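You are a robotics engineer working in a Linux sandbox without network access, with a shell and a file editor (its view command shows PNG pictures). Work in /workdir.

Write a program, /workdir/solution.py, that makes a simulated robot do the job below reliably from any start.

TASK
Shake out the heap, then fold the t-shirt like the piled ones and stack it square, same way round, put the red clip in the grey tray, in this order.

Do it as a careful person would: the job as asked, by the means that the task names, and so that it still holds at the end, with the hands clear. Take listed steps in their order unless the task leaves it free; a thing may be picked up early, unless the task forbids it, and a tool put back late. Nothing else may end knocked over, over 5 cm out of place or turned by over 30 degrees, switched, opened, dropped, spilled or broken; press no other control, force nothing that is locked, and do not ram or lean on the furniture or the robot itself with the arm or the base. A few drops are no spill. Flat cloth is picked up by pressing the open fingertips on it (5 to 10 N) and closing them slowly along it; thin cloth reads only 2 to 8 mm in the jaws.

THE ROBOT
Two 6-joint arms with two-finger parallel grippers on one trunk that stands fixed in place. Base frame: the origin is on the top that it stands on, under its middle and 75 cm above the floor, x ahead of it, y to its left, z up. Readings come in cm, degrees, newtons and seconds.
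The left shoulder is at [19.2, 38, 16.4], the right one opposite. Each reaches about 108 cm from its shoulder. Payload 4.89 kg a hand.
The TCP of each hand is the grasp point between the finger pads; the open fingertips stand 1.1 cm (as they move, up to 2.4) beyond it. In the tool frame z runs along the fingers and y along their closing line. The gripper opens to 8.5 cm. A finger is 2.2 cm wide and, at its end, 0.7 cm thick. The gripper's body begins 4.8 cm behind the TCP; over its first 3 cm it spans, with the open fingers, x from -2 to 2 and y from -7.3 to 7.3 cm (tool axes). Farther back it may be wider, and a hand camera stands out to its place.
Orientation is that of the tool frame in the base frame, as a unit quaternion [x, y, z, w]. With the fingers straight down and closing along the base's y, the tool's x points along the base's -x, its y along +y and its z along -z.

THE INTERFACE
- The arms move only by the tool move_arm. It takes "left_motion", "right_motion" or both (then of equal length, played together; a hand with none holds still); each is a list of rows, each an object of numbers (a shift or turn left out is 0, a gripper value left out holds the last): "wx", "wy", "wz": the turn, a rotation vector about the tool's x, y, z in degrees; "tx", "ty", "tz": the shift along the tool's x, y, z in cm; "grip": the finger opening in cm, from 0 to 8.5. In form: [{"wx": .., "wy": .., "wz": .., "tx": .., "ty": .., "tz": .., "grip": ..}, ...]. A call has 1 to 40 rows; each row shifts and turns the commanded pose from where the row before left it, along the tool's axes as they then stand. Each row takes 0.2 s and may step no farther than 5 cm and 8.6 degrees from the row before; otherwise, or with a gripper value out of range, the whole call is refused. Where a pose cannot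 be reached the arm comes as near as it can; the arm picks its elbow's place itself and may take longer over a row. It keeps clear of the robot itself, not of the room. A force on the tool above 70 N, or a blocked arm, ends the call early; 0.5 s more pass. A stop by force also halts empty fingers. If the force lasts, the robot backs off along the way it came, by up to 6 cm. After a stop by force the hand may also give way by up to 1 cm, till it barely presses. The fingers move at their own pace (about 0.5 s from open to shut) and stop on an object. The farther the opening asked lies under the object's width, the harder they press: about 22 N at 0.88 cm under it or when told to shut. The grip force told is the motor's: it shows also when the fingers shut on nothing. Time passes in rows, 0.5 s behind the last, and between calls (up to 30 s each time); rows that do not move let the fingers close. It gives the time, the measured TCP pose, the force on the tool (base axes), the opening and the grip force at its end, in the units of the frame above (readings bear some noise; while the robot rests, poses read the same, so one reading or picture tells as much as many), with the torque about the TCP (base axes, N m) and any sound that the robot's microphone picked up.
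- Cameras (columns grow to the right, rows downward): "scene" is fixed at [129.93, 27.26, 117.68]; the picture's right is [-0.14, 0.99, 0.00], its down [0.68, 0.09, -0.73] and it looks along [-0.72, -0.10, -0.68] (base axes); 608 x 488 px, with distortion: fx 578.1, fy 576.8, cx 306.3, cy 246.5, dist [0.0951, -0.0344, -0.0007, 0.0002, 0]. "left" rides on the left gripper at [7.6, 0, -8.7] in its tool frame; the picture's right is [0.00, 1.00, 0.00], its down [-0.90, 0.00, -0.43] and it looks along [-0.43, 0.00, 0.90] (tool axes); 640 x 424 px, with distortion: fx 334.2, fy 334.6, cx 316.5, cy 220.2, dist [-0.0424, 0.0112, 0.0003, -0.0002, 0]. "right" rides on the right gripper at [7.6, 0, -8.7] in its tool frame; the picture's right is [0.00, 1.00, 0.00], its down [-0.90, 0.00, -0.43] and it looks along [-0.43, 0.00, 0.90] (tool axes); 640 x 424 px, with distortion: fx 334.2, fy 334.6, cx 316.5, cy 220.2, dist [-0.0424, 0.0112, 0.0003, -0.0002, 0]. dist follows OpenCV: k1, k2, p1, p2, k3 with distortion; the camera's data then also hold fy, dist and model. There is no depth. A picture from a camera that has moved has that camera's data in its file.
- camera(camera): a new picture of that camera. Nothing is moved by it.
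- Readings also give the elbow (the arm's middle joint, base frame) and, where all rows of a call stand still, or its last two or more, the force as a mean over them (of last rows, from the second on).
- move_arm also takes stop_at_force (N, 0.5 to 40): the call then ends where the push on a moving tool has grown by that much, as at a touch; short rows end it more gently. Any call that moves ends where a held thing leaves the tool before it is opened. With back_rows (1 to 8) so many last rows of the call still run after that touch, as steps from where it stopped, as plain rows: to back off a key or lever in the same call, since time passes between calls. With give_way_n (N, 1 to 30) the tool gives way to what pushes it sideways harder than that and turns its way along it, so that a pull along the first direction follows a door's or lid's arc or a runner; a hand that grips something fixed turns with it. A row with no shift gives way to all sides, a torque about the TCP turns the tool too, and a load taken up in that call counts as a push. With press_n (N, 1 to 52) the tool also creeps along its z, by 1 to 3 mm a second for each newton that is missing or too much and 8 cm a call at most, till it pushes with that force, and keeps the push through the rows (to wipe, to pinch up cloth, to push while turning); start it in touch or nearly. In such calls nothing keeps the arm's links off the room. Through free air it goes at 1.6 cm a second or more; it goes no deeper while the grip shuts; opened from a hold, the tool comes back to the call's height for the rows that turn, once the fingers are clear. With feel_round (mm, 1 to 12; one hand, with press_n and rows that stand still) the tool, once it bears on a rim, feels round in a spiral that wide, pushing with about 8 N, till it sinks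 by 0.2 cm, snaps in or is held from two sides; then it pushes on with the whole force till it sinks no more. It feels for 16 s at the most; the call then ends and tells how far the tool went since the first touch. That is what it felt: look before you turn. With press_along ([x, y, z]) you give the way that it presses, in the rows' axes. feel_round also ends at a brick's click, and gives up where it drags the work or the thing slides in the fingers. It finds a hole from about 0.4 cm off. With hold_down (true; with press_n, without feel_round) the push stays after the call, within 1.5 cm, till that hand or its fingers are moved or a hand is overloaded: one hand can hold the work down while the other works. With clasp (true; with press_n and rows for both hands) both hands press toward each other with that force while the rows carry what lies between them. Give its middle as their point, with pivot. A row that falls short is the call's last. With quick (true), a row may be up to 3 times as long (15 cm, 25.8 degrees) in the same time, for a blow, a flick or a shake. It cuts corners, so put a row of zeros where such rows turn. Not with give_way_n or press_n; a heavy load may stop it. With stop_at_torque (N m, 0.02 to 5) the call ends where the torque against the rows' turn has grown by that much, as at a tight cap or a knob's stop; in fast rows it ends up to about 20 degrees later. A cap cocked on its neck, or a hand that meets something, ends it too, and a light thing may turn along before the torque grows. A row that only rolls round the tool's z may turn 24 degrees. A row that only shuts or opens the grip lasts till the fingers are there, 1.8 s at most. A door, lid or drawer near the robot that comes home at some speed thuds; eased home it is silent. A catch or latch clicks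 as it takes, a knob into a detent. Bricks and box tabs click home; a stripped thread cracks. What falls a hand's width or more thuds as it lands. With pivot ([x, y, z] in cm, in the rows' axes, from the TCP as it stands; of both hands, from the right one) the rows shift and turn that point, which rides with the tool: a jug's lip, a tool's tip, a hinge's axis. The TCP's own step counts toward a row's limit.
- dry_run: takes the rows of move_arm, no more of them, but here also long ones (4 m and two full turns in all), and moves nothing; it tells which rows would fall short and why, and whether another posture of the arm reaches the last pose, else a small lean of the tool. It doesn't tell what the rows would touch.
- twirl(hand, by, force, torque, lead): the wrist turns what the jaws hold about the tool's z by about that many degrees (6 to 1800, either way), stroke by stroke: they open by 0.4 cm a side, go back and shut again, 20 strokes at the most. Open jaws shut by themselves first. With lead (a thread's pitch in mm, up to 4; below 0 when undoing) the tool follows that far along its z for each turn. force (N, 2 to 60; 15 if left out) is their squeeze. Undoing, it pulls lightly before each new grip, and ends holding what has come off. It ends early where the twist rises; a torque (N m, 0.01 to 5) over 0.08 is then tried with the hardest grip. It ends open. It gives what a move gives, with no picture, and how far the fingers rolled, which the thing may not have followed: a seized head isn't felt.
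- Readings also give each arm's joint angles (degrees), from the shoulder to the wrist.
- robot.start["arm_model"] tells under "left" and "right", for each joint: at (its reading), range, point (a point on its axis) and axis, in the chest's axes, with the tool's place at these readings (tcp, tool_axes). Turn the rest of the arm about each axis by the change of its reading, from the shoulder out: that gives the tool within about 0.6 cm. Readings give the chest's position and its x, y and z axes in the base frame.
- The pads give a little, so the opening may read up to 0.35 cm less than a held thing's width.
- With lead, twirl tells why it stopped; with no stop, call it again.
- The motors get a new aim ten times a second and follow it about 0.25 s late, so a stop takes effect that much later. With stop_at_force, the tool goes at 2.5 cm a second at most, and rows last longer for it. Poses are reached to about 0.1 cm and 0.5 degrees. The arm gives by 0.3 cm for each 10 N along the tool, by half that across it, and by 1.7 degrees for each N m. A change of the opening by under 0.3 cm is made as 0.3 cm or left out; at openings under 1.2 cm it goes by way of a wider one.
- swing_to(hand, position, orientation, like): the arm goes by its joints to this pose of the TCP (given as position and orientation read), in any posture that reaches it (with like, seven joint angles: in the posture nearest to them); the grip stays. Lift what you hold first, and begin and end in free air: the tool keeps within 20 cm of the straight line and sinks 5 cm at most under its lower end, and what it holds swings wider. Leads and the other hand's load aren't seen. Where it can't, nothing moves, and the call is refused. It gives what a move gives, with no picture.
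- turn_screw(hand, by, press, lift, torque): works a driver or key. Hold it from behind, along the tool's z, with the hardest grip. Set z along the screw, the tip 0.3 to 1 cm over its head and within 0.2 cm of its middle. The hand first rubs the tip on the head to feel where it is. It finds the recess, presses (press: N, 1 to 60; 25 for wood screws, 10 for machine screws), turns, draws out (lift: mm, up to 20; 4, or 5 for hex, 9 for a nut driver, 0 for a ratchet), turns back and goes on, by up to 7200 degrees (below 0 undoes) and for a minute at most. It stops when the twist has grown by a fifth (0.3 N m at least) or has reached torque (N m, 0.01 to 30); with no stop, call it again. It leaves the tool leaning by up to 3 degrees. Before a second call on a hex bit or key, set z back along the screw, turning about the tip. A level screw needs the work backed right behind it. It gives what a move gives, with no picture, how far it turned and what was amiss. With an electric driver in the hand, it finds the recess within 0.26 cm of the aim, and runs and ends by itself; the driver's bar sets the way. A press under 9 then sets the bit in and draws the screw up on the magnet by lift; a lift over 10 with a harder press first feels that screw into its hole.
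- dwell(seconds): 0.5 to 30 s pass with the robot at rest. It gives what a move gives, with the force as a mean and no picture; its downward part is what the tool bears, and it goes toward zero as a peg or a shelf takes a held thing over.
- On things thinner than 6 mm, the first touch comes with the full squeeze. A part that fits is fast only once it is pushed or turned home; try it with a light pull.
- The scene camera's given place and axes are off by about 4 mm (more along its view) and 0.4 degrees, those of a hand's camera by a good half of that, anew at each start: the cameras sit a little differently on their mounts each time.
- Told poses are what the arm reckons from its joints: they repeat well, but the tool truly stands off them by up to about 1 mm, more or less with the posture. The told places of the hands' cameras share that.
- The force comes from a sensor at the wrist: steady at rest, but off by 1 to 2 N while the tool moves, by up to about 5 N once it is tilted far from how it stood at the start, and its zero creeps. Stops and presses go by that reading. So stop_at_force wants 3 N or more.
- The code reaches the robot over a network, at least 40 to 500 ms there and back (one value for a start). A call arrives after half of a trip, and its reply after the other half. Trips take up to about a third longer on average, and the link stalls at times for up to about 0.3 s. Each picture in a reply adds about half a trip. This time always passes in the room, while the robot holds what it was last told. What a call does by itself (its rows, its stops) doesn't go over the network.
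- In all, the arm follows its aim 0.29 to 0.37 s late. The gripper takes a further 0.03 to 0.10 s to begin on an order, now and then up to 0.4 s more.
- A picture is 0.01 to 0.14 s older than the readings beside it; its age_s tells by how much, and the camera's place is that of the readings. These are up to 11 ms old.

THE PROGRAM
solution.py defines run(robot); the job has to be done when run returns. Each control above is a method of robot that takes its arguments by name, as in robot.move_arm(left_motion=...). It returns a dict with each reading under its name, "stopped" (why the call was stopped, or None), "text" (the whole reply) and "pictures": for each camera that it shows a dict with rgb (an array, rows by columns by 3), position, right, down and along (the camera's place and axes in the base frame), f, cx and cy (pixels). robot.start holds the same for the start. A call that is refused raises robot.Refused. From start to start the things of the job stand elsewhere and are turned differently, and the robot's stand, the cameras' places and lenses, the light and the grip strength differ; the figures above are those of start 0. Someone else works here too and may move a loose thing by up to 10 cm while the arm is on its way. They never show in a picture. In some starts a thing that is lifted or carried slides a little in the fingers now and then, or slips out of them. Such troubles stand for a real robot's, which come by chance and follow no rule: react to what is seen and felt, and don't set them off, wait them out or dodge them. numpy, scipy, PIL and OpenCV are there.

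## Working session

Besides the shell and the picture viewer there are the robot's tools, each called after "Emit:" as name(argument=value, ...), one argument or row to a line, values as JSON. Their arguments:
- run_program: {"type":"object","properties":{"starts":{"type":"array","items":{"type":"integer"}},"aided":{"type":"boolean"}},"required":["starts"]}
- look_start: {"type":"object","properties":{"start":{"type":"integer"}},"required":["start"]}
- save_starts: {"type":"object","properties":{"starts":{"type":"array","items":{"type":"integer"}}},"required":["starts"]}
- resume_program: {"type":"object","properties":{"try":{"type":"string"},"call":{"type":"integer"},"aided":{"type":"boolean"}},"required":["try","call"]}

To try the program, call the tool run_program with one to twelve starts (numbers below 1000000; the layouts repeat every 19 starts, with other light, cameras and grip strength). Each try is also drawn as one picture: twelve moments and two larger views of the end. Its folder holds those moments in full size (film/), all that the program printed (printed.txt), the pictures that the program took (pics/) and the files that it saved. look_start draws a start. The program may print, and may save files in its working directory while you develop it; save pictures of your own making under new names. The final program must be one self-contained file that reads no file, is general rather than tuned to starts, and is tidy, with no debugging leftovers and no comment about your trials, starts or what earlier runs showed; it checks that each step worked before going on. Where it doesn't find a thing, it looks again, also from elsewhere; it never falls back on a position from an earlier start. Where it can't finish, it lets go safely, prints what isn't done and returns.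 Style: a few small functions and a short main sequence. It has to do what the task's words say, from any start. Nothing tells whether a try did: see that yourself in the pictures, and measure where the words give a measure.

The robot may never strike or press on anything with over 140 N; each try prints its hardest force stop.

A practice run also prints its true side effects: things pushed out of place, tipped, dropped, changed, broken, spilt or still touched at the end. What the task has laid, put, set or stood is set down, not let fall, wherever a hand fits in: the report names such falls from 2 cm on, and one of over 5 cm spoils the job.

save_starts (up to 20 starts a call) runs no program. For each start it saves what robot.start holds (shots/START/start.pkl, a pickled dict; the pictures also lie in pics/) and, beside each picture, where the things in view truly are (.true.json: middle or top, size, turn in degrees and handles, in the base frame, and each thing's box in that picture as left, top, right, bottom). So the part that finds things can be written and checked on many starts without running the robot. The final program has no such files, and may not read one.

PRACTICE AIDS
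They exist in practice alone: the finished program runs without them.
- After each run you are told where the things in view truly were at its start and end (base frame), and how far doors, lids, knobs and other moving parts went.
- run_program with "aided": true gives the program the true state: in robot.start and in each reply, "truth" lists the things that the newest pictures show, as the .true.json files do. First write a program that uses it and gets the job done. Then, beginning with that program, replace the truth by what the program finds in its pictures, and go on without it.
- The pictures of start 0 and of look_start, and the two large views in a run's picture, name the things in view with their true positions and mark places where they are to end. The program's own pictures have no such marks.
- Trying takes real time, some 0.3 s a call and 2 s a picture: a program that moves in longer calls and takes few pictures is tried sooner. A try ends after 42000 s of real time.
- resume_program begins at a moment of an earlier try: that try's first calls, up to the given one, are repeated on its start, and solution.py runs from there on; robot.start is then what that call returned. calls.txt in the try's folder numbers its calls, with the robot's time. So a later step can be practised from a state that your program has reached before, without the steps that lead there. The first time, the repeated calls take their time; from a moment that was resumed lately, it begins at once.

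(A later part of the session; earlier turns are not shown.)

View /workdir/view/a.png

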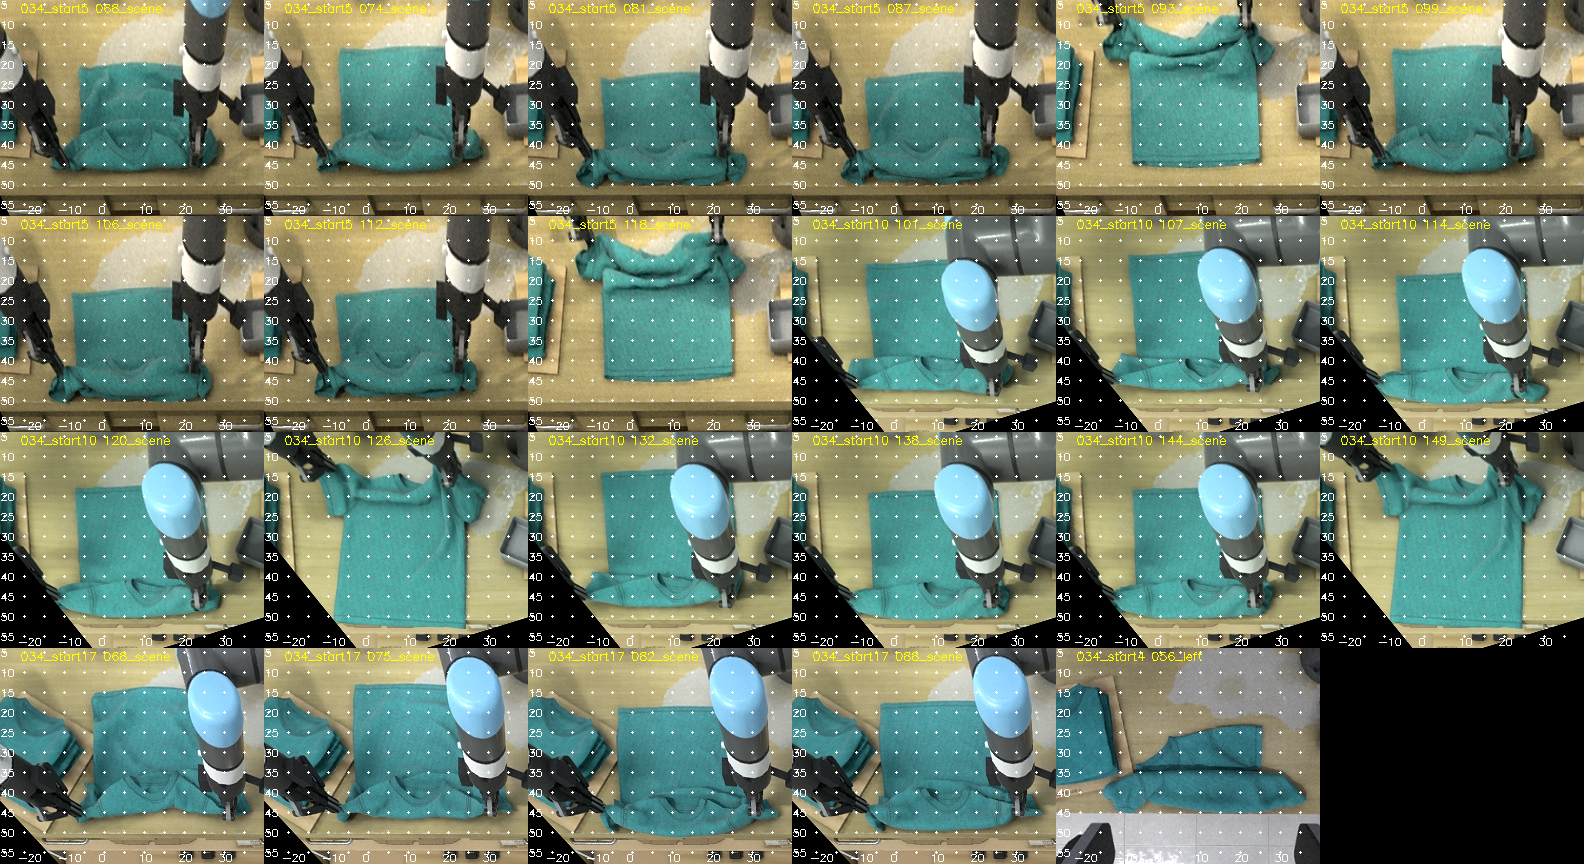

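```bash
cd /workdir/dev; wc -l *.py; cat build.sh; cat core.py
```

```text
   62 clip.py
   47 coll.py
  226 core.py
   13 crop.py
   31 debug.py
    4 ed.py
   28 exp.py
  173 find.py
   90 fold.py
   58 grip.py
   27 kin.py
   25 layouts.py
  261 lib.py
  261 lib_old.py
   46 main.py
   27 mock.py
   15 mont.py
    8 off.py
   17 orth.py
   24 sim.py
  210 spread.py
   63 survey.py
   15 t1.py
   16 t2.py
    8 tops.py
    3 truth030.py
 1758 total
#!/bin/bash
# build.sh [body file or -]: whole program with logging; an optional body overrides run()
cd /workdir/dev; cat core.py find.py survey.py grip.py spread.py fold.py clip.py main.py debug.py "$@" > /workdir/solution.py; python3 -m pyflakes /workdir/solution.py 2>/dev/null | head; python3 -m py_compile /workdir/solution.py
from contextlib import suppress
from typing import NamedTuple

import cv2
import numpy as np
from scipy import ndimage
from scipy.spatial.transform import Rotation as Rot
from scipy.stats import theilslopes

HANDS = ('left', 'right')
SIDE = {'left': 1, 'right': -1}
OTHER = {'left': 'right', 'right': 'left'}
BASE = {'left': np.array([6.0, 42.0]), 'right': np.array([6.0, -42.0])}
DOWN = Rot.from_quat([0, 1, 0, 0])
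TIP = 2.47                      # shut fingertips beyond the TCP
EYE = np.array([7.6, 0, -8.7])  # hand camera in the tool frame
EYE_TILT = 25.5
HEM_X = 9.5                     # where the hem of the spread shirt lies
NEAREST = 13.2                  # x of the nearest pinch in front of the camera pole
LENGTH = 43.2                   # of the shirt, from hem to collar
ATTEMPTS = 1


class Trouble(Exception):
    """A step did not work."""


def unit(deg):
    return np.array([np.cos(np.radians(deg)), np.sin(np.radians(deg))])


def heading(v):
    return float(np.degrees(np.arctan2(v[1], v[0])))


def norm(v):
    return float(np.linalg.norm(v))


# ---------------------------------------------------------------- arms

def pose(xy, z, yaw, lean=(0, 0), grip=np.nan):
    """Fingertip place, yaw, the way the fingers point off the vertical (degrees), opening."""
    return np.array([xy[0], xy[1], z, yaw, lean[0], lean[1], grip], float)


def rotation(q):
    return Rot.from_rotvec([q[5], -q[4], 0], degrees=True) * Rot.from_euler('z', q[3], degrees=True) * DOWN


def tool(q):
    R = rotation(q)
    return q[:3] - R.apply([0, 0, TIP]), R


def touching(xy, z, yaw, lean, grip):
    """The pose in which the lowest corner of the fingertips is at height z."""
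    q = pose(xy, 0, yaw, lean, grip)
    short = TIP - np.interp(grip, [2, 3, 4, 5, 7, 8.5], [2.47, 2.42, 2.3, 2.14, 1.68, 1.13])
    corners = [(i * 1.1, j * (grip / 2 + 0.7), -short) for i in (-1, 1) for j in (-1, 1)]
    q[2] = z - rotation(q).apply(corners)[:, 2].min()
    return q


def overhead(xy, z, yaw=0, tilt=0):
    """The pose in which the hand camera looks down from (xy, z), tilted toward the yaw."""
    q = pose(xy, z, yaw, (tilt - EYE_TILT) * unit(yaw), 8.5)
    q[:3] += rotation(q).apply([0, 0, TIP] - EYE)
    return q


def pair(middle, z, angle, half, ahead=0, aside=0, inward=4):
    """Both hands side by side, facing the angle, their jaws closing along it."""
    u, v = unit(angle), unit(angle + 90)
    return {h: pose(middle + SIDE[h] * half * v, z, angle - 90 * SIDE[h], ahead * u + (aside - SIDE[h] * inward) * v) for h in HANDS}


def elbow_room(hand, q):
    """Below zero where the elbow would come near the wall behind, or the wrist near the shoulder."""
    p, R = tool(q)
    mirror = np.array([1, -SIDE[hand], 1])
    z = R.apply([0, 0, 1]) * mirror
    d = p * mirror - 24.2 * z - (6, -42, 16.4)
    r = np.hypot(d[0], d[1])
    if r < 14:
        return -1
    u = np.r_[unit(heading(d) - np.degrees(np.arcsin(13.3 / r))), 0]
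    n = np.array([-u[1], u[0], 0])
    a = np.cross(z, n)
    w = d - 10 * a / norm(a)
    span = np.hypot(w @ u, w[2])
    if span < 17:
        return -1
    rise = np.arctan2(w[2], w @ u) + np.arccos(min(1, (42.5 ** 2 + span ** 2 - 39.2 ** 2) / (85 * span)))
    return 27.5 + 42.5 * np.cos(rise) * u[0] + min(-4 * n[0], 18 * n[0]) - 6.2 * abs(u[0])


def leaned(hand, q, deg):
    """The pose with the fingers pointing that much more toward the arm's base."""
    return q + np.r_[0, 0, 0, 0, deg * unit(heading(BASE[hand] - q[:2])), 0]


def lean_needed(hand, q):
    return next((deg for deg in range(0, 50, 2) if elbow_room(hand, leaned(hand, q, deg)) >= 0), 50)


def keep_clear(hand, path):
    """Leans the tool, smoothly, wherever the elbow needs room."""
    i = np.arange(len(path))
    need = (np.array([lean_needed(hand, q) for q in path]) - 5 * abs(i[:, None] - i)).max(1)
    return [leaned(hand, q, deg) for q, deg in zip(path, need)]


def subdivide(paths, step, turn):
    """Splits the legs of the hands' paths, all at the same moments, into short rows."""
    out = {h: path[:1] for h, path in paths.items()}
    for k in range(1, len(next(iter(paths.values())))):
        legs = [(tool(path[k - 1]), tool(path[k]), path[k] - path[k - 1]) for path in paths.values()]
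        n = max(max(norm(b[0] - a[0]) / step, (abs(d[3]) + norm(d[4:6])) / turn) for a, b, d in legs)
        n = max(1, int(np.ceil(n)))
        for h, path in paths.items():
            out[h] += [np.r_[path[k - 1][:6] + (path[k] - path[k - 1])[:6] * (i + 1) / n, path[k][6]] for i in range(n)]
    return out


def row(a, b, grip):
    shift = a[1].inv().apply(b[0] - a[0])
    turn = (a[1].inv() * b[1]).as_rotvec(degrees=True)
    out = dict(zip(('tx', 'ty', 'tz', 'wx', 'wy', 'wz'), map(float, np.r_[shift, turn])))
    return out if np.isnan(grip) else dict(out, grip=float(grip))


class Arms:
    def __init__(self, robot):
        self.robot, self.last = robot, robot.start
        self.aim = {h: self.measured(h) for h in HANDS}

    def measured(self, hand):
        R = Rot.from_quat(self.last[hand + '_orientation'])
        z = R.apply([0, 0, 1])
        lean = np.degrees(np.arccos(np.clip(-z[2], -1, 1))) * unit(heading(z))
        x = (Rot.from_rotvec([-lean[1], lean[0], 0], degrees=True) * R).apply([-1, 0, 0])
        joints = self.last[hand + '_joint angles']
        near = SIDE[hand] * (joints[6] - joints[0])
        p = self.last[hand + '_position'] + TIP * z
        return pose(p, p[2], near + (heading(x) - near + 180) % 360 - 180, lean)

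    def at(self, hand, by=(0, 0, 0), grip=np.nan):
        return np.r_[self.aim[hand][:3] + by, self.aim[hand][3:6], grip]

    def width(self, hand):
        return self.last[hand + '_width']

    def holds(self, hand):
        return 0.08 < self.width(hand) < 2.0

    def force(self, hand):
        return np.array(self.last[hand + '_wrist_force'], float)

    def go(self, step=4.6, turn=8.0, options=None, **ways):
        """Moves through the waypoints; both hands reach their k-th waypoints together."""
        ways = {h: [self.aim[h]] + (list(w) if np.ndim(w) == 2 else [w]) for h, w in ways.items()}
        count = max(map(len, ways.values()))
        paths = subdivide({h: w + w[-1:] * (count - len(w)) for h, w in ways.items()}, step, turn)
        paths = {h: path[:1] + keep_clear(h, path[1:]) for h, path in paths.items()}
        self.play(subdivide(paths, step + 0.3, turn + 0.4), **(options or {}))

    def together(self, *pairs, **how):
        self.go(**{h: [p[h] for p in pairs] for h in HANDS}, **how)

    def play(self, paths, **options):
        rows = {h: [row(tool(a), tool(b), b[6]) for a, b in zip(path, path[1:])] for h, path in paths.items()}
        count = len(next(iter(rows.values())))
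        for first in range(0, count, 40):
            self.last = self.robot.move_arm(**{h + '_motion': r[first:first + 40] for h, r in rows.items()}, **options)
            self.aim.update({h: path[min(first + 40, count)] for h, path in paths.items()})
            off = {h: norm(self.measured(h)[:3] - self.aim[h][:3]) for h in paths}
            short = 'out of reach' in self.last['text'] or max(off.values()) > 1.5
            self.aim.update({h: self.measured(h) for h in paths if self.last['stopped'] or short or off[h] > 0.3 + 0.03 * norm(self.force(h))})
            if self.last['stopped'] and 'stop_at_force' in options:
                return
            if self.last['stopped'] or short:
                raise Trouble(self.last['stopped'] or 'an arm fell short')

    def look(self, camera):
        return Picture(self.robot.camera(camera=camera)['pictures'][camera])


# ---------------------------------------------------------------- pictures

class Picture:
    def __init__(self, p):
        self.rgb, self.eye = p['rgb'], np.array(p['position'], float)
        self.axes = np.array([p['right'], p['down'], p['along']], float)
        self.K = np.array([[p['f'], 0, p['cx']], [0, p.get('fy', p['f']), p['cy']], [0, 0, 1]])
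        self.dist = np.array(p.get('dist', np.zeros(5)), float)

    def project(self, points):
        c = (np.asarray(points, float) - self.eye) @ self.axes.T
        x, y = np.moveaxis(c[..., :2] / np.maximum(c[..., 2:], 1e-3), -1, 0)
        r2 = np.minimum(x * x + y * y, 2.0)
        k1, k2, p1, p2, k3 = self.dist
        g = 1 + r2 * (k1 + r2 * (k2 + r2 * k3))
        u = x * g + 2 * p1 * x * y + p2 * (r2 + 2 * x * x)
        v = y * g + p1 * (r2 + 2 * y * y) + 2 * p2 * x * y
        return np.stack([u, v], -1) * self.K.diagonal()[:2] + self.K[:2, 2]

    def rays(self, pixels):
        n = cv2.undistortPoints(np.asarray(pixels, float).reshape(-1, 1, 2), self.K, self.dist).reshape(-1, 2)
        d = np.c_[n, np.ones(len(n))] @ self.axes
        return d / np.linalg.norm(d, axis=1, keepdims=True)

    def on_plane(self, pixels, z):
        d = self.rays(pixels)
        return (self.eye + d * (z - self.eye[2]) / d[:, 2:])[:, :2]

    def sample(self, xy, z):
        """The colours at a grid of places at height z."""
        uv = self.project(np.dstack([xy, np.full(xy.shape[:2], z)])).astype(np.float32)
        return cv2.remap(self.rgb, uv[..., 0], uv[..., 1], cv2.INTER_CUBIC)


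def teal(rgb):
    r, g, b = np.moveaxis(cv2.GaussianBlur(rgb.astype(np.float32), (0, 0), 0.8), -1, 0)
    return (g - r > 0.2 * (g + r) + 2) & (b < 1.22 * g + 2) & (b > 0.6 * g)
```

```bash
cd /workdir/dev; cat find.py survey.py
```

```text
def grid(xs, ys, cell):
    return np.dstack(np.meshgrid(np.arange(*xs, cell), np.arange(*ys, cell), indexing='ij'))


def blobs(mask, least):
    """The connected parts of a mask that have that many cells, largest first."""
    count, labels, stats, _ = cv2.connectedComponentsWithStats(cv2.morphologyEx(mask.astype(np.uint8), cv2.MORPH_OPEN, np.ones((3, 3))))
    return [labels == i for i in sorted(range(1, count), key=lambda i: -stats[i, 4]) if stats[i, 4] >= least]


class Box(NamedTuple):
    middle: np.ndarray
    angle: float
    length: float
    width: float
    top: float = 0.0

    def place(self, s, t):
        return self.middle + s * unit(self.angle) + t * unit(self.angle + 90)

    def distance(self, points):
        d = np.asarray(points) - self.middle
        return np.hypot(np.maximum(abs(d @ unit(self.angle)) - self.length / 2, 0), np.maximum(abs(d @ unit(self.angle + 90)) - self.width / 2, 0))


def box_round(points):
    middle, (a, b), angle = cv2.minAreaRect(np.float32(points))
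    return Box(np.array(middle), (angle + 90 * (b > a) + 90) % 180 - 90, max(a, b), min(a, b))


def garments(picture):
    """Each teal thing that the picture shows in full: its places on the table, and whether it is a folded one."""
    xy = grid((-5, 62), (-70, 95), 0.3)
    rgb = picture.sample(xy, 3.0)
    unseen = cv2.dilate((rgb.max(2) == 0).astype(np.uint8), np.ones((7, 7))) > 0
    for blob in blobs(teal(rgb), 80 / 0.3 ** 2):
        if not (blob & unseen).any():
            box = box_round(xy[blob])
            shade = cv2.GaussianBlur(rgb[..., 1].astype(np.float32), (0, 0), 1.5)[cv2.erode(blob.astype(np.uint8), np.ones((13, 13))) > 0]
            filled = blob.sum() * 0.3 ** 2 / (box.length * box.width)
            yield xy[blob], bool(filled > 0.84 and shade.size and shade.std() < 0.1 * shade.mean())


def pile_in(picture, near, top):
    """The top shirt of the pile, with its angle from the collar to the folded edge."""
    xy = grid((near[0] - 20, near[0] + 20), (near[1] - 20, near[1] + 20), 0.15)
    found = blobs(teal(picture.sample(xy, top - 0.6)), 200 / 0.15 ** 2)
    if not found:
        return None
    points = xy[found[0]]
    box = box_round(points)
    for _ in range(2):
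        s, t = (points - box.middle) @ unit(box.angle), (points - box.middle) @ unit(box.angle + 90)
        cuts = np.linspace(-0.3, 0.3, 9) * box.length
        lo, hi = np.array([(t[abs(s - c) < 0.4].min(), t[abs(s - c) < 0.4].max()) for c in cuts]).T
        slope, shift = np.polyfit(cuts, (lo + hi) / 2, 1)
        box = Box(box.place((s.max() + s.min()) / 2, shift), box.angle + np.degrees(np.arctan(slope)), np.ptp(s), np.median(hi - lo), top)

    def unevenness(sign):
        st = grid((box.length / 2 - 7, box.length / 2 - 1.5), (-5, 5), 0.2)
        shade = picture.sample(box.place(sign * st[..., :1], st[..., 1:]), top)[..., 1].astype(np.float32)
        shade = cv2.GaussianBlur(shade - shade.mean(1, keepdims=True), (0, 0), 2) / shade.mean()
        return (shade - shade.mean(0)).std()
    say('pile ends', round(unevenness(-1), 3), round(unevenness(1), 3))
    return box if unevenness(-1) > unevenness(1) else box._replace(angle=box.angle + 180)


def table_edge(picture):
    """How far ahead the table ends."""
    xy = grid((34, 66), (picture.eye[1] - 16, picture.eye[1] + 16), 0.2)
    rgb = picture.sample(xy, 0)
    blue = np.ma.median(np.ma.array(rgb[..., 2] / (rgb[..., :2].mean(2) + 1), mask=teal(rgb)), 1)
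    blue = blue.filled(blue[:10].mean() if blue[:10].count() else blue.min())
    step = np.convolve(blue, np.r_[np.ones(6), -np.ones(6)], 'valid')
    return float(xy[abs(step).argmax() + 6, 0, 0])


def clip_in(picture):
    xy = grid((picture.eye[0] - 35, picture.eye[0] + 20), (picture.eye[1] - 45, picture.eye[1] + 45), 0.1)
    r, g, b = np.moveaxis(cv2.GaussianBlur(picture.sample(xy, 2.0).astype(np.float32), (0, 0), 1), -1, 0)
    boxes = [box_round(xy[blob]) for blob in blobs((r > 1.9 * g + 4) & (r > 1.9 * b + 4), 500)]
    return next((box for box in boxes if 3 < box.length < 9 and 1.2 < box.width < 5), None)


def tray_in(picture, edge):
    """The grey square with a sharp rim on all four sides."""
    cell, half = 0.25, 4.7
    xy = grid((4, edge), (picture.eye[1] - 40, picture.eye[1] + 40), cell)
    rgb = cv2.GaussianBlur(picture.sample(xy, 3.2).astype(np.float32), (0, 0), 0.8) + 4
    blue = rgb[..., 2] / rgb[..., 0]
    grey = ((blue > 1.3 * np.median(blue[rgb.max(2) > 8])) & (abs(np.log(rgb[..., 1] / rgb[..., 0])) < 0.2)).astype(np.float32)
    shade = np.log(rgb[..., 0])
    gx, gy = np.gradient(shade)
    k = grid((-8, 8.01), (-8, 8.01), cell)
    best = (0, None)
    for angle in range(0, 90, 3):
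        def mean(image, where):
            return cv2.filter2D(image.astype(np.float32), -1, (where / where.sum()).astype(np.float32))
        sides = []
        for a in range(angle, angle + 360, 90):
            out, along = k @ unit(a), k @ unit(a + 90)
            rim = np.minimum(abs(gx * unit(a)[0] + gy * unit(a)[1]), 0.2)
            sides.append(mean(rim, (abs(out - half) < 0.5) & (abs(along) < half - 1)))
        inside = np.maximum(abs(k @ unit(angle)), abs(k @ unit(angle + 90)))
        score = np.min(sides, 0) * np.clip(mean(grey, inside < half) - 0.5 * mean(grey, abs(inside - half - 1.6) < 0.6), 0, 1)
        i = np.unravel_index(score.argmax(), score.shape)
        best = max(best, (score[i], Box(xy[i], angle, 2 * half + 0.6, 2 * half + 0.6)), key=lambda e: e[0])
    say('tray score', round(float(best[0]), 3))
    return best[1] if best[0] > 0.03 else None


def hidden_by(pile, picture, xy, z):
    """The places at height z that the picture shows the pile at."""
    on_top = picture.eye[:2] + (xy - picture.eye[:2]) * (picture.eye[2] - pile.top) / (picture.eye[2] - z)
    return np.minimum(pile.distance(xy), pile.distance(on_top)) < 1.0


class Outline:
    """The shirt's shape on the table, with s along the angle and t to the left of it."""

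    def __init__(self, picture, pile, origin, angle, z=0.4):
        self.origin, self.angle = np.array(origin, float), angle
        st = grid((-12, 55), (-34, 34), 0.2)
        xy = self.place(st[..., :1], st[..., 1:])
        found = blobs(teal(picture.sample(xy, z)) & ~hidden_by(pile, picture, xy, z), 150 / 0.2 ** 2)
        if not found:
            raise Trouble('the shirt is not where it was laid')
        self.s, self.t = st[found[0]].T
        self.area = len(self.s) * 0.2 ** 2

    def place(self, s, t):
        return self.origin + s * unit(self.angle) + t * unit(self.angle + 90)

    def side(self, s, sign):
        """How far the cloth reaches to one side at s."""
        return (sign * self.t[abs(self.s - s) < 0.5]).max(initial=-34)

    def start(self, t):
        """Where the cloth begins at t."""
        return self.s[abs(self.t - t) < 0.5].min(initial=55)


def squared(picture, pile, origin, angle, stretch, z=0.4):
    """The outline in the frame of its own middle line and near end."""
    for _ in range(2):
        o = Outline(picture, pile, origin, angle, z)
        start = np.median([o.start(t) for t in (-6, -3, 0, 3, 6)])
        s = start + np.linspace(*stretch, 12)
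        slope, shift = theilslopes([(o.side(v, 1) - o.side(v, -1)) / 2 for v in s], s, method='joint')[:2]
        origin, angle = o.place(start, shift + slope * start), angle + np.degrees(np.arctan(slope))
    return Outline(picture, pile, origin, angle, z)


def lowest_tip(pictures, top):
    """The point a little above the lowest tip of the cloth that hangs from top, from its silhouettes."""
    cell = 0.4
    cloud = np.stack(np.meshgrid(np.arange(-17, 17, cell), np.arange(-17, 17, cell), np.arange(-58, -10, cell), indexing='ij'), -1) + top
    inside = np.ones(cloud.shape[:3], bool)
    for picture in pictures:
        mask = cv2.dilate(cv2.morphologyEx(teal(picture.rgb).astype(np.uint8), cv2.MORPH_OPEN, np.ones((3, 3))), np.ones((5, 5)))
        u, v = np.round(picture.project(cloud[inside])).astype(int).T
        inside[inside] = np.pad(mask, 1)[np.clip(v + 1, 0, mask.shape[0] + 1), np.clip(u + 1, 0, mask.shape[1] + 1)]
    labels, count = ndimage.label(inside)
    if not count:
        raise Trouble('no cloth hangs from the hand')
    points = cloud[labels == np.bincount(labels[inside]).argmax()]
    tip = points[points[:, 2].argmin()]
    for rise in (0.4, 1.2, 2.0):
        ring = points[(abs(points[:, 2] - points[:, 2].min() - rise) < 0.3) & (np.linalg.norm(points[:, :2] - tip[:2], axis=1) < 2)]
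        tip = ring.mean(0) if len(ring) else tip
    return tip


# ---------------------------------------------------------------- the work place

class Room(NamedTuple):
    edge: float  # front edge of the table
    pile: Box
    lane: float  # y of the spread shirt's middle line


PARK = {'left': pose((38, 26), 25, -45), 'right': pose((38, -22), 22, 45)}


def view(arms, xy, z=62, hand='left'):
    """A picture from above, the other hand out of the way."""
    low = arms.aim[hand][2] < 20
    arms.go(**{hand: [PARK[hand]] * int(low) + [overhead(xy, z)], OTHER[hand]: PARK[OTHER[hand]]})
    return arms.look(hand)


def search(arms, find, what, *views):
    for args in views:
        found = find(view(arms, *args))
        if found is not None:
            return found
    raise Trouble(f'{what} was not found')


def measure_pile(arms, near, top):
    views = [((max(near[0] + dx, 32), near[1] + dy), z, 'right') for dx, dy, z in ((4, 0, 48), (7, 4, 55), (7, -8, 55))]
    return search(arms, lambda p: pile_in(p, near, top), 'the pile', *views)


def feel_height(arms, xy):
    lean = (-25, 0)
    arms.go(right=touching(xy, 16, 0, lean, 0))
    arms.go(right=touching(xy, 0.5, 0, lean, 0), options={'stop_at_force': 3})
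    top = arms.aim['right'][2] - touching(xy, 0, 0, lean, 0)[2]
    arms.go(right=arms.at('right', (3, 0, 16)))
    return top


def choose_lane(things):
    """The y of the spread shirt's middle line that keeps it, and the fingers at its rim, clearest of the things."""
    rim = np.array([(s, t) for s in range(0, 26, 2) for t in (-16.5, 16.5)] + [(s, t) for s in (29, 32, 35) for t in (-26, -22, 22, 26)])

    def cost(y):
        return sum((np.maximum(2.5 - thing.distance(rim + (HEM_X, y)), 0) ** 2).sum() for thing in things) + 0.2 * abs(y - 9)
    return min(np.arange(6, 13, 0.5), key=cost)


def survey(arms):
    arms.go(**{h: np.r_[max(arms.aim[h][0], 38), np.clip(arms.aim[h][1], *span), 32, 0, 0, 0, np.nan]
               for h, span in (('left', (26, 58)), ('right', (-40, -22)))})
    picture = view(arms, (38, 32))
    edge = table_edge(picture)
    things = [box for box in (tray_in(picture, edge), clip_in(picture)) if box]
    near = search(arms, lambda p: next((xy.mean(0) for xy, folded in garments(p) if folded), None), 'the pile',
                  ((36, -22), 55, 'right'), ((40, -42), 60, 'right'), ((38, 10),), ((38, 50),))
    pile = measure_pile(arms, near, feel_height(arms, near))
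    room = Room(edge, pile, choose_lane(things + [pile]))
    say('room', round(edge, 1), pile.middle.round(1), np.round(pile[1:], 1), room.lane)
    return room
```

```bash
cd /workdir/dev; cat grip.py spread.py
```

```text
# ---------------------------------------------------------------- taking and laying cloth

class Hold(NamedTuple):
    """A pinch: the inner finger's place, the way to the outer one, the tool's yaw and lean; and where it is carried."""
    spot: np.ndarray
    out: np.ndarray
    yaw: float
    lean: np.ndarray
    travel: np.ndarray = None
    z: float = 0.0

    def fingers(self, grip, z):
        return touching(self.spot + self.out * grip / 2, z, self.yaw, self.lean, grip)


def level_hold(hand, spot, out, yaw, **carry):
    """A pinch with both fingertips on the table, leaning no more than the elbow needs."""
    holds = [Hold(spot, out, yaw, sign * deg * unit(yaw), **carry) for deg in range(0, 46, 2) for sign in (1, -1)]
    return next((k for k in holds if all(elbow_room(hand, k.fingers(4, z)) >= 0 for z in (0, 8))), holds[0])


def pinch(arms, holds, opening=4.0, height=0.0):
    """Presses the open fingertips on the cloth and draws the outer one to the inner one."""
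    for attempt in range(3):
        arms.go(**{h: k.fingers(opening, height + 5) for h, k in holds.items()})
        free = {h: arms.force(h)[2] for h in holds}
        arms.go(**{h: [k.fingers(opening, height + z) for z in (2, 0.7, 0.1)] for h, k in holds.items()})
        sink = {h: np.clip((6 + 3 * attempt - arms.force(h)[2] + free[h]) / 30, 0, 0.5) for h in holds}
        arms.go(**{h: [k.fingers(opening * f, height + 0.1 - sink[h]) for f in (1, 0.75, 0.5, 0.25, 0, 0)] for h, k in holds.items()})
        holds = {h: k._replace(spot=k.spot - 0.7 * k.out) for h, k in holds.items() if not arms.holds(h) or arms.width(h) < 0.15}
        if not holds:
            return
        arms.go(**{h: arms.at(h, (0, 0, 3), opening) for h in holds})
    raise Trouble('the fingers did not get the cloth')


def check_held(arms, *hands):
    if not all(map(arms.holds, hands or HANDS)):
        raise Trouble('the cloth slipped out')


def let_go(arms, **away):
    """Opens and draws off, so that the held edge falls the way given."""
    steps = ((0.3, 0.2, 1.5), (0.8, 0.5, 3), (1.6, 1.2, 3), (3, 4, 3), (3, 8, 3))
    arms.go(**{h: [arms.at(h, (*(d * u), up), grip) for d, up, grip in steps] for h, u in away.items()})


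def take_edge(arms, shirt, t_left, t_right, facing=None):
    """Pinches the near edge of the outline at two places and returns half their distance."""
    facing = shirt.angle if facing is None else facing
    edge = [shirt.place(shirt.start(t), t) for t in (t_left, t_right)]
    inset = max(2.3, NEAREST - edge[1][0])
    holds = {h: level_hold(h, p + inset * unit(shirt.angle), -unit(shirt.angle), facing - 90 * SIDE[h]) for h, p in zip(HANDS, edge)}
    arms.go(**{h: [np.r_[PARK[h][:3], k.yaw, 0, 0, 4], k.fingers(4, 9)] for h, k in holds.items()})
    pinch(arms, holds)
    return norm(edge[0] - edge[1]) / 2


# ---------------------------------------------------------------- shaking out

def hanger(room, hand):
    return pose((42, room.lane), 68, -90 * SIDE[hand], (0, -45 * SIDE[hand]))


def level(hand, xy, z, swing=0, back=0, grip=np.nan):
    """The hand nearly level, pointing at (xy, z) from its own side."""
    yaw = -SIDE[hand] * (90 + swing)
    return pose(xy - back * unit(yaw), z, yaw, (90 - EYE_TILT) * unit(yaw), grip)


def shirt_in(picture, pile):
    xy = grid((-5, 62), (-70, 95), 0.3)
    found = blobs(teal(picture.sample(xy, 3.0)) & ~hidden_by(pile, picture, xy, 3.0), 100 / 0.3 ** 2)
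    if found:
        depth = cv2.distanceTransform(found[0].astype(np.uint8), cv2.DIST_L2, 5)
        return xy[depth > 0.9 * depth.max()].mean(0), found[0].sum() * 0.3 ** 2


def lift_heap(arms, room):
    """Takes the shirt anywhere with the left hand and hangs it up."""
    def find(picture):
        return shirt_in(picture, room.pile)
    for attempt in range(4):
        near = search(arms, find, 'the shirt', ((38, 28),), ((38, 0),), ((38, 55),))[0]
        xy, area = search(arms, find, 'the shirt', ((max(near[0] + 3, 36), min(near[1], 56)), 52), ((38, 28),))
        hold = Hold(xy - 2 * unit(45), unit(45), -45, np.array([0, np.clip(xy[1] - 45, 0, 22)]))
        arms.go(left=hold.fingers(4, 17))
        if area < 480 and attempt < 2:
            z = 5.5 - 3 * attempt
            arms.go(left=[hold.fingers(4, z)] + [touching(xy, z - dz, hold.yaw, hold.lean, grip) for dz, grip in ((0, 3), (0.4, 1.5), (0, 0))] + [touching(xy, z, hold.yaw, hold.lean, 0) * np.r_[np.ones(6), np.nan]])
        else:
            pinch(arms, {'left': hold}, height=0.2)
        arms.go(left=arms.at('left', (0, 0, 14)))
        if arms.holds('left'):
            top = hanger(room, 'left')
            arms.go(left=[pose(((xy[0] + 46) / 2, min(xy[1], 58)), 44, -70), pose((46, (xy[1] + top[1]) / 2), 56, -90), top],
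                    right=[pose((46, -28), 32, 90), level('right', top[:2], 38, 40, 18, 7)])
            return check_held(arms, 'left')
    raise Trouble('the heap could not be taken')


def take_lowest(arms, hand, drop):
    """Takes the lowest tip of what the other hand holds; returns the length of cloth between the hands."""
    top = arms.aim[OTHER[hand]][:3]
    for _ in range(3):
        pictures = []
        for swing in (40, 20, 0):
            arms.go(**{hand: level(hand, top[:2], top[2] - drop, swing, 18, 7)})
            pictures.append(arms.look(hand))
        check_held(arms, OTHER[hand])
        tip = lowest_tip(pictures, top)
        say('tip', tip.round(1), round(norm(top - tip), 1))
        arms.go(**{hand: [level(hand, tip[:2], tip[2] + dz, 0, back, grip) for dz, back, grip in
                          ((-5, 7, 5.5), (-5, -1.8, 5.5), (-1.2, -1.8, 5.5), (-0.8, -1.8, 3), (-0.4, -1.8, 0), (-0.4, -1.8, np.nan))]})
        if arms.holds(hand):
            return norm(top - tip)
        drop = top[2] - tip[2]
        arms.go(**{hand: level(hand, tip[:2], tip[2] - 5, 0, 8, 7)})
    raise Trouble('the hanging tip could not be taken')


def hand_over(arms, room, taker, length):
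    """Raises the tip just taken; the other hand comes down beside it and lets go."""
    giver, low, high = OTHER[taker], arms.at(taker), hanger(room, taker)
    ways = {taker: [], giver: []}
    for f, a in ((0.25, 45), (0.6, 90), (1, 125)):
        ways[taker].append(low + (high - low) * f)
        ways[giver].append(np.r_[ways[taker][-1][:3] + max(0.75 * length, 14) * np.r_[0, SIDE[giver] * unit(a)[1], unit(a)[0]], hanger(room, giver)[3:]])
    arms.go(**ways)
    away = np.array([0, SIDE[giver], 1.0])
    arms.go(**{giver: [arms.at(giver, d * away, 7) for d in (0.3, 0.6, 0.9, 5)] + [arms.at(giver, (10, 8 * SIDE[giver], 0))]})
    check_held(arms, taker)


def take_two_ends(arms, room):
    """From the heap to two far ends of the shirt, held level; returns half their distance."""
    lift_heap(arms, room)
    hand, length = 'right', take_lowest(arms, 'right', 25)
    for _ in range(3):
        hand_over(arms, room, hand, length)
        hand = OTHER[hand]
        length = take_lowest(arms, hand, 42)
        if length > 38:
            break
    start = {h: arms.at(h) for h in HANDS}
    end = pair(np.array([room.edge - 12, room.lane]), 48, 0, length / 2, inward=25)
    ways = {h: [start[h] + (end[h] - start[h]) * f for f in (1 / 3, 2 / 3, 1)] for h in HANDS}
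    for a, b in zip(*(ways[h][:2] for h in HANDS)):
        gap = (a - b)[:3] * (0.85 * length / norm((a - b)[:3]) - 1) / 2
        a[:3] += gap
        b[:3] -= gap
    arms.go(**ways)
    return length / 2


def shake(arms):
    arms.play({h: [arms.at(h, (0, 0, dz)) for dz in (0, -10, -10, 0, 0, -10, -10, 0, 0, 0)] for h in HANDS}, quick=True)
    check_held(arms)


def lay_forward(arms, room, half):
    """Shakes the shirt and lays it so that what hangs lowest lies nearest to the robot."""
    def at(x, z, ahead, inward):
        return pair(np.array([x, room.lane]), z, 0, half, ahead, inward=inward)
    arms.together(at(room.edge - 12, 48, 0, 25))
    shake(arms)
    arms.together(at(15, 43, -30, 10), at(15, 41, -30, 10), at(21, 32, -20, 10), at(room.edge - 3.5, 2, 0, 10), step=3.5)
    let_go(arms, **{h: np.array([0.2, 0.6 * SIDE[h]]) for h in HANDS})
    return view(arms, (38, room.lane))


def is_body(shirt, first, last):
    """Whether both sides run straight, a shirt's width apart, over that stretch."""
    sides = [shirt.side(s, sign) for s in range(first, last + 1, 2) for sign in (1, -1)]
    say('sides', shirt.origin.round(1), round(shirt.angle, 1), round(min(sides), 1), round(max(sides), 1), 'reach', round(shirt.t.min(), 1), round(shirt.t.max(), 1), round(shirt.s.max(), 1), round(shirt.area))
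    return 14.3 < min(sides) and max(sides) < 17.3 and abs(shirt.angle) < 25


def hem_is_square(shirt):
    ends = [shirt.start(t) for t in (-13.5, -7, 0, 7, 13.5)]
    say('hem', np.round(ends, 1))
    return np.ptp(ends) < 2 and is_body(shirt, 2, 6)


def take_hem(arms, shirt, facing=None):
    ends = (shirt.side(3, 1) - 1.7, 1.7 - shirt.side(3, -1))
    return take_edge(arms, shirt, *(ends if facing is None else ends[::-1]), facing) + 0.2


def take_sleeves(arms, shirt, tip=None):
    """Takes the two outer ends or, if a sleeve lies nearest at t = tip, that one and the end across from it."""
    left, right = shirt.t.max() - 2.5, shirt.t.min() + 2.5
    ends = (left, right) if tip is None else (tip, right) if tip > (left + right) / 2 else (left, tip)
    half = take_edge(arms, shirt, *ends)
    arms.go(**{h: arms.at(h, (0, 0, 15)) for h in HANDS})
    return min(half, 21)


def find_hem(arms, room, half):
    """From two far ends in the hands to the two corners of the hem."""
    for _ in range(4):
        picture = lay_forward(arms, room, half)
        shirt = Outline(picture, room.pile, (10, room.lane), 0)
        body = squared(picture, room.pile, shirt.origin, 0, (6, 13))
        if not is_body(body, 7, 13):
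            half = take_sleeves(arms, shirt, shirt.t[shirt.s < shirt.s.min() + 2].mean())
        elif not hem_is_square(body):
            half = take_sleeves(arms, shirt)
        else:
            return take_hem(arms, body)
    raise Trouble('the hem did not come to lie open')


def lay_by_hem(arms, room, half):
    """Shakes the shirt and draws it in over the table's edge, which smooths the sleeves and the collar."""
    def at(x, z):
        return pair(np.array([x, room.lane]), z, 0, half, inward=0)
    arms.together(at(room.edge - 14, 25), at(room.edge - 9, 53))
    shake(arms)
    arms.together(at(room.edge + 7, 44), at(room.edge + 7, 25), at(room.edge - 2, 10), at(HEM_X + 8, 6.5), at(HEM_X + 3.6, 3), at(HEM_X + 3.2, 2))
    check_held(arms)
    let_go(arms, **{h: np.array([-0.6, 0]) for h in HANDS})
    arms.go(**{h: arms.at(h, (14, 0, 6)) for h in HANDS})
    return squared(view(arms, (38, room.lane)), room.pile, (HEM_X, room.lane), 0, (3, 20))


def turn_round(arms, room, half):
    """Puts the hem down a quarter turn round, changes hands, and turns on."""
    x = min(30.5, room.edge - 17.3)

    def at(y, z, angle):
        return pair(np.array([x, y]), z, angle, half)
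    arms.together(at(room.lane, 22, 0), at(room.lane, 37, 0), at(15, 37, 45), at(19, 35, 90))
    arms.together(at(23, 19, 90), at(8, 2, 90), step=3.5)
    let_go(arms, **{h: np.array([0, -0.6]) for h in HANDS})
    half = take_hem(arms, squared(view(arms, (38, 12)), room.pile, (x, 5), 90, (2, 8)), facing=-90)
    arms.together(at(12, 15, -90), at(13, 36, -90), at(12, 38, -45), at(room.lane, 38, 0))
    return half


def lies_flat(shirt, room):
    return (is_body(shirt, 7, 21) and hem_is_square(shirt) and abs(shirt.angle) < 7 and min(shirt.t.max(), -shirt.t.min()) > 17.5
            and shirt.s.max() > min(41, room.edge - shirt.origin[0]))


def front_is_up(arms, room, shirt):
    y = shirt.place(40, 0)[1]
    arms.go(left=[pose((50, y + 14), 36, -90), overhead((room.edge + 17, y), 25, -170, 35)])
    picture = arms.look('left')
    say('face', TRUE_FRONT[0], shirt.origin.round(2).tolist(), round(shirt.angle, 2))
    arms.go(left=pose((46, y + 14), 28, -70))
    return TRUE_FRONT[0]


def spread_out(arms, room):
    """From the heap to a shirt that lies flat, its back up and its hem toward the robot."""
    half = find_hem(arms, room, take_two_ends(arms, room))
    for _ in range(6):
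        shirt = lay_by_hem(arms, room, half)
        if not lies_flat(shirt, room):
            half = find_hem(arms, room, take_sleeves(arms, shirt))
        elif front_is_up(arms, room, shirt):
            half = turn_round(arms, room, take_hem(arms, shirt))
        else:
            return shirt
    raise Trouble('the shirt did not come to lie flat')
```

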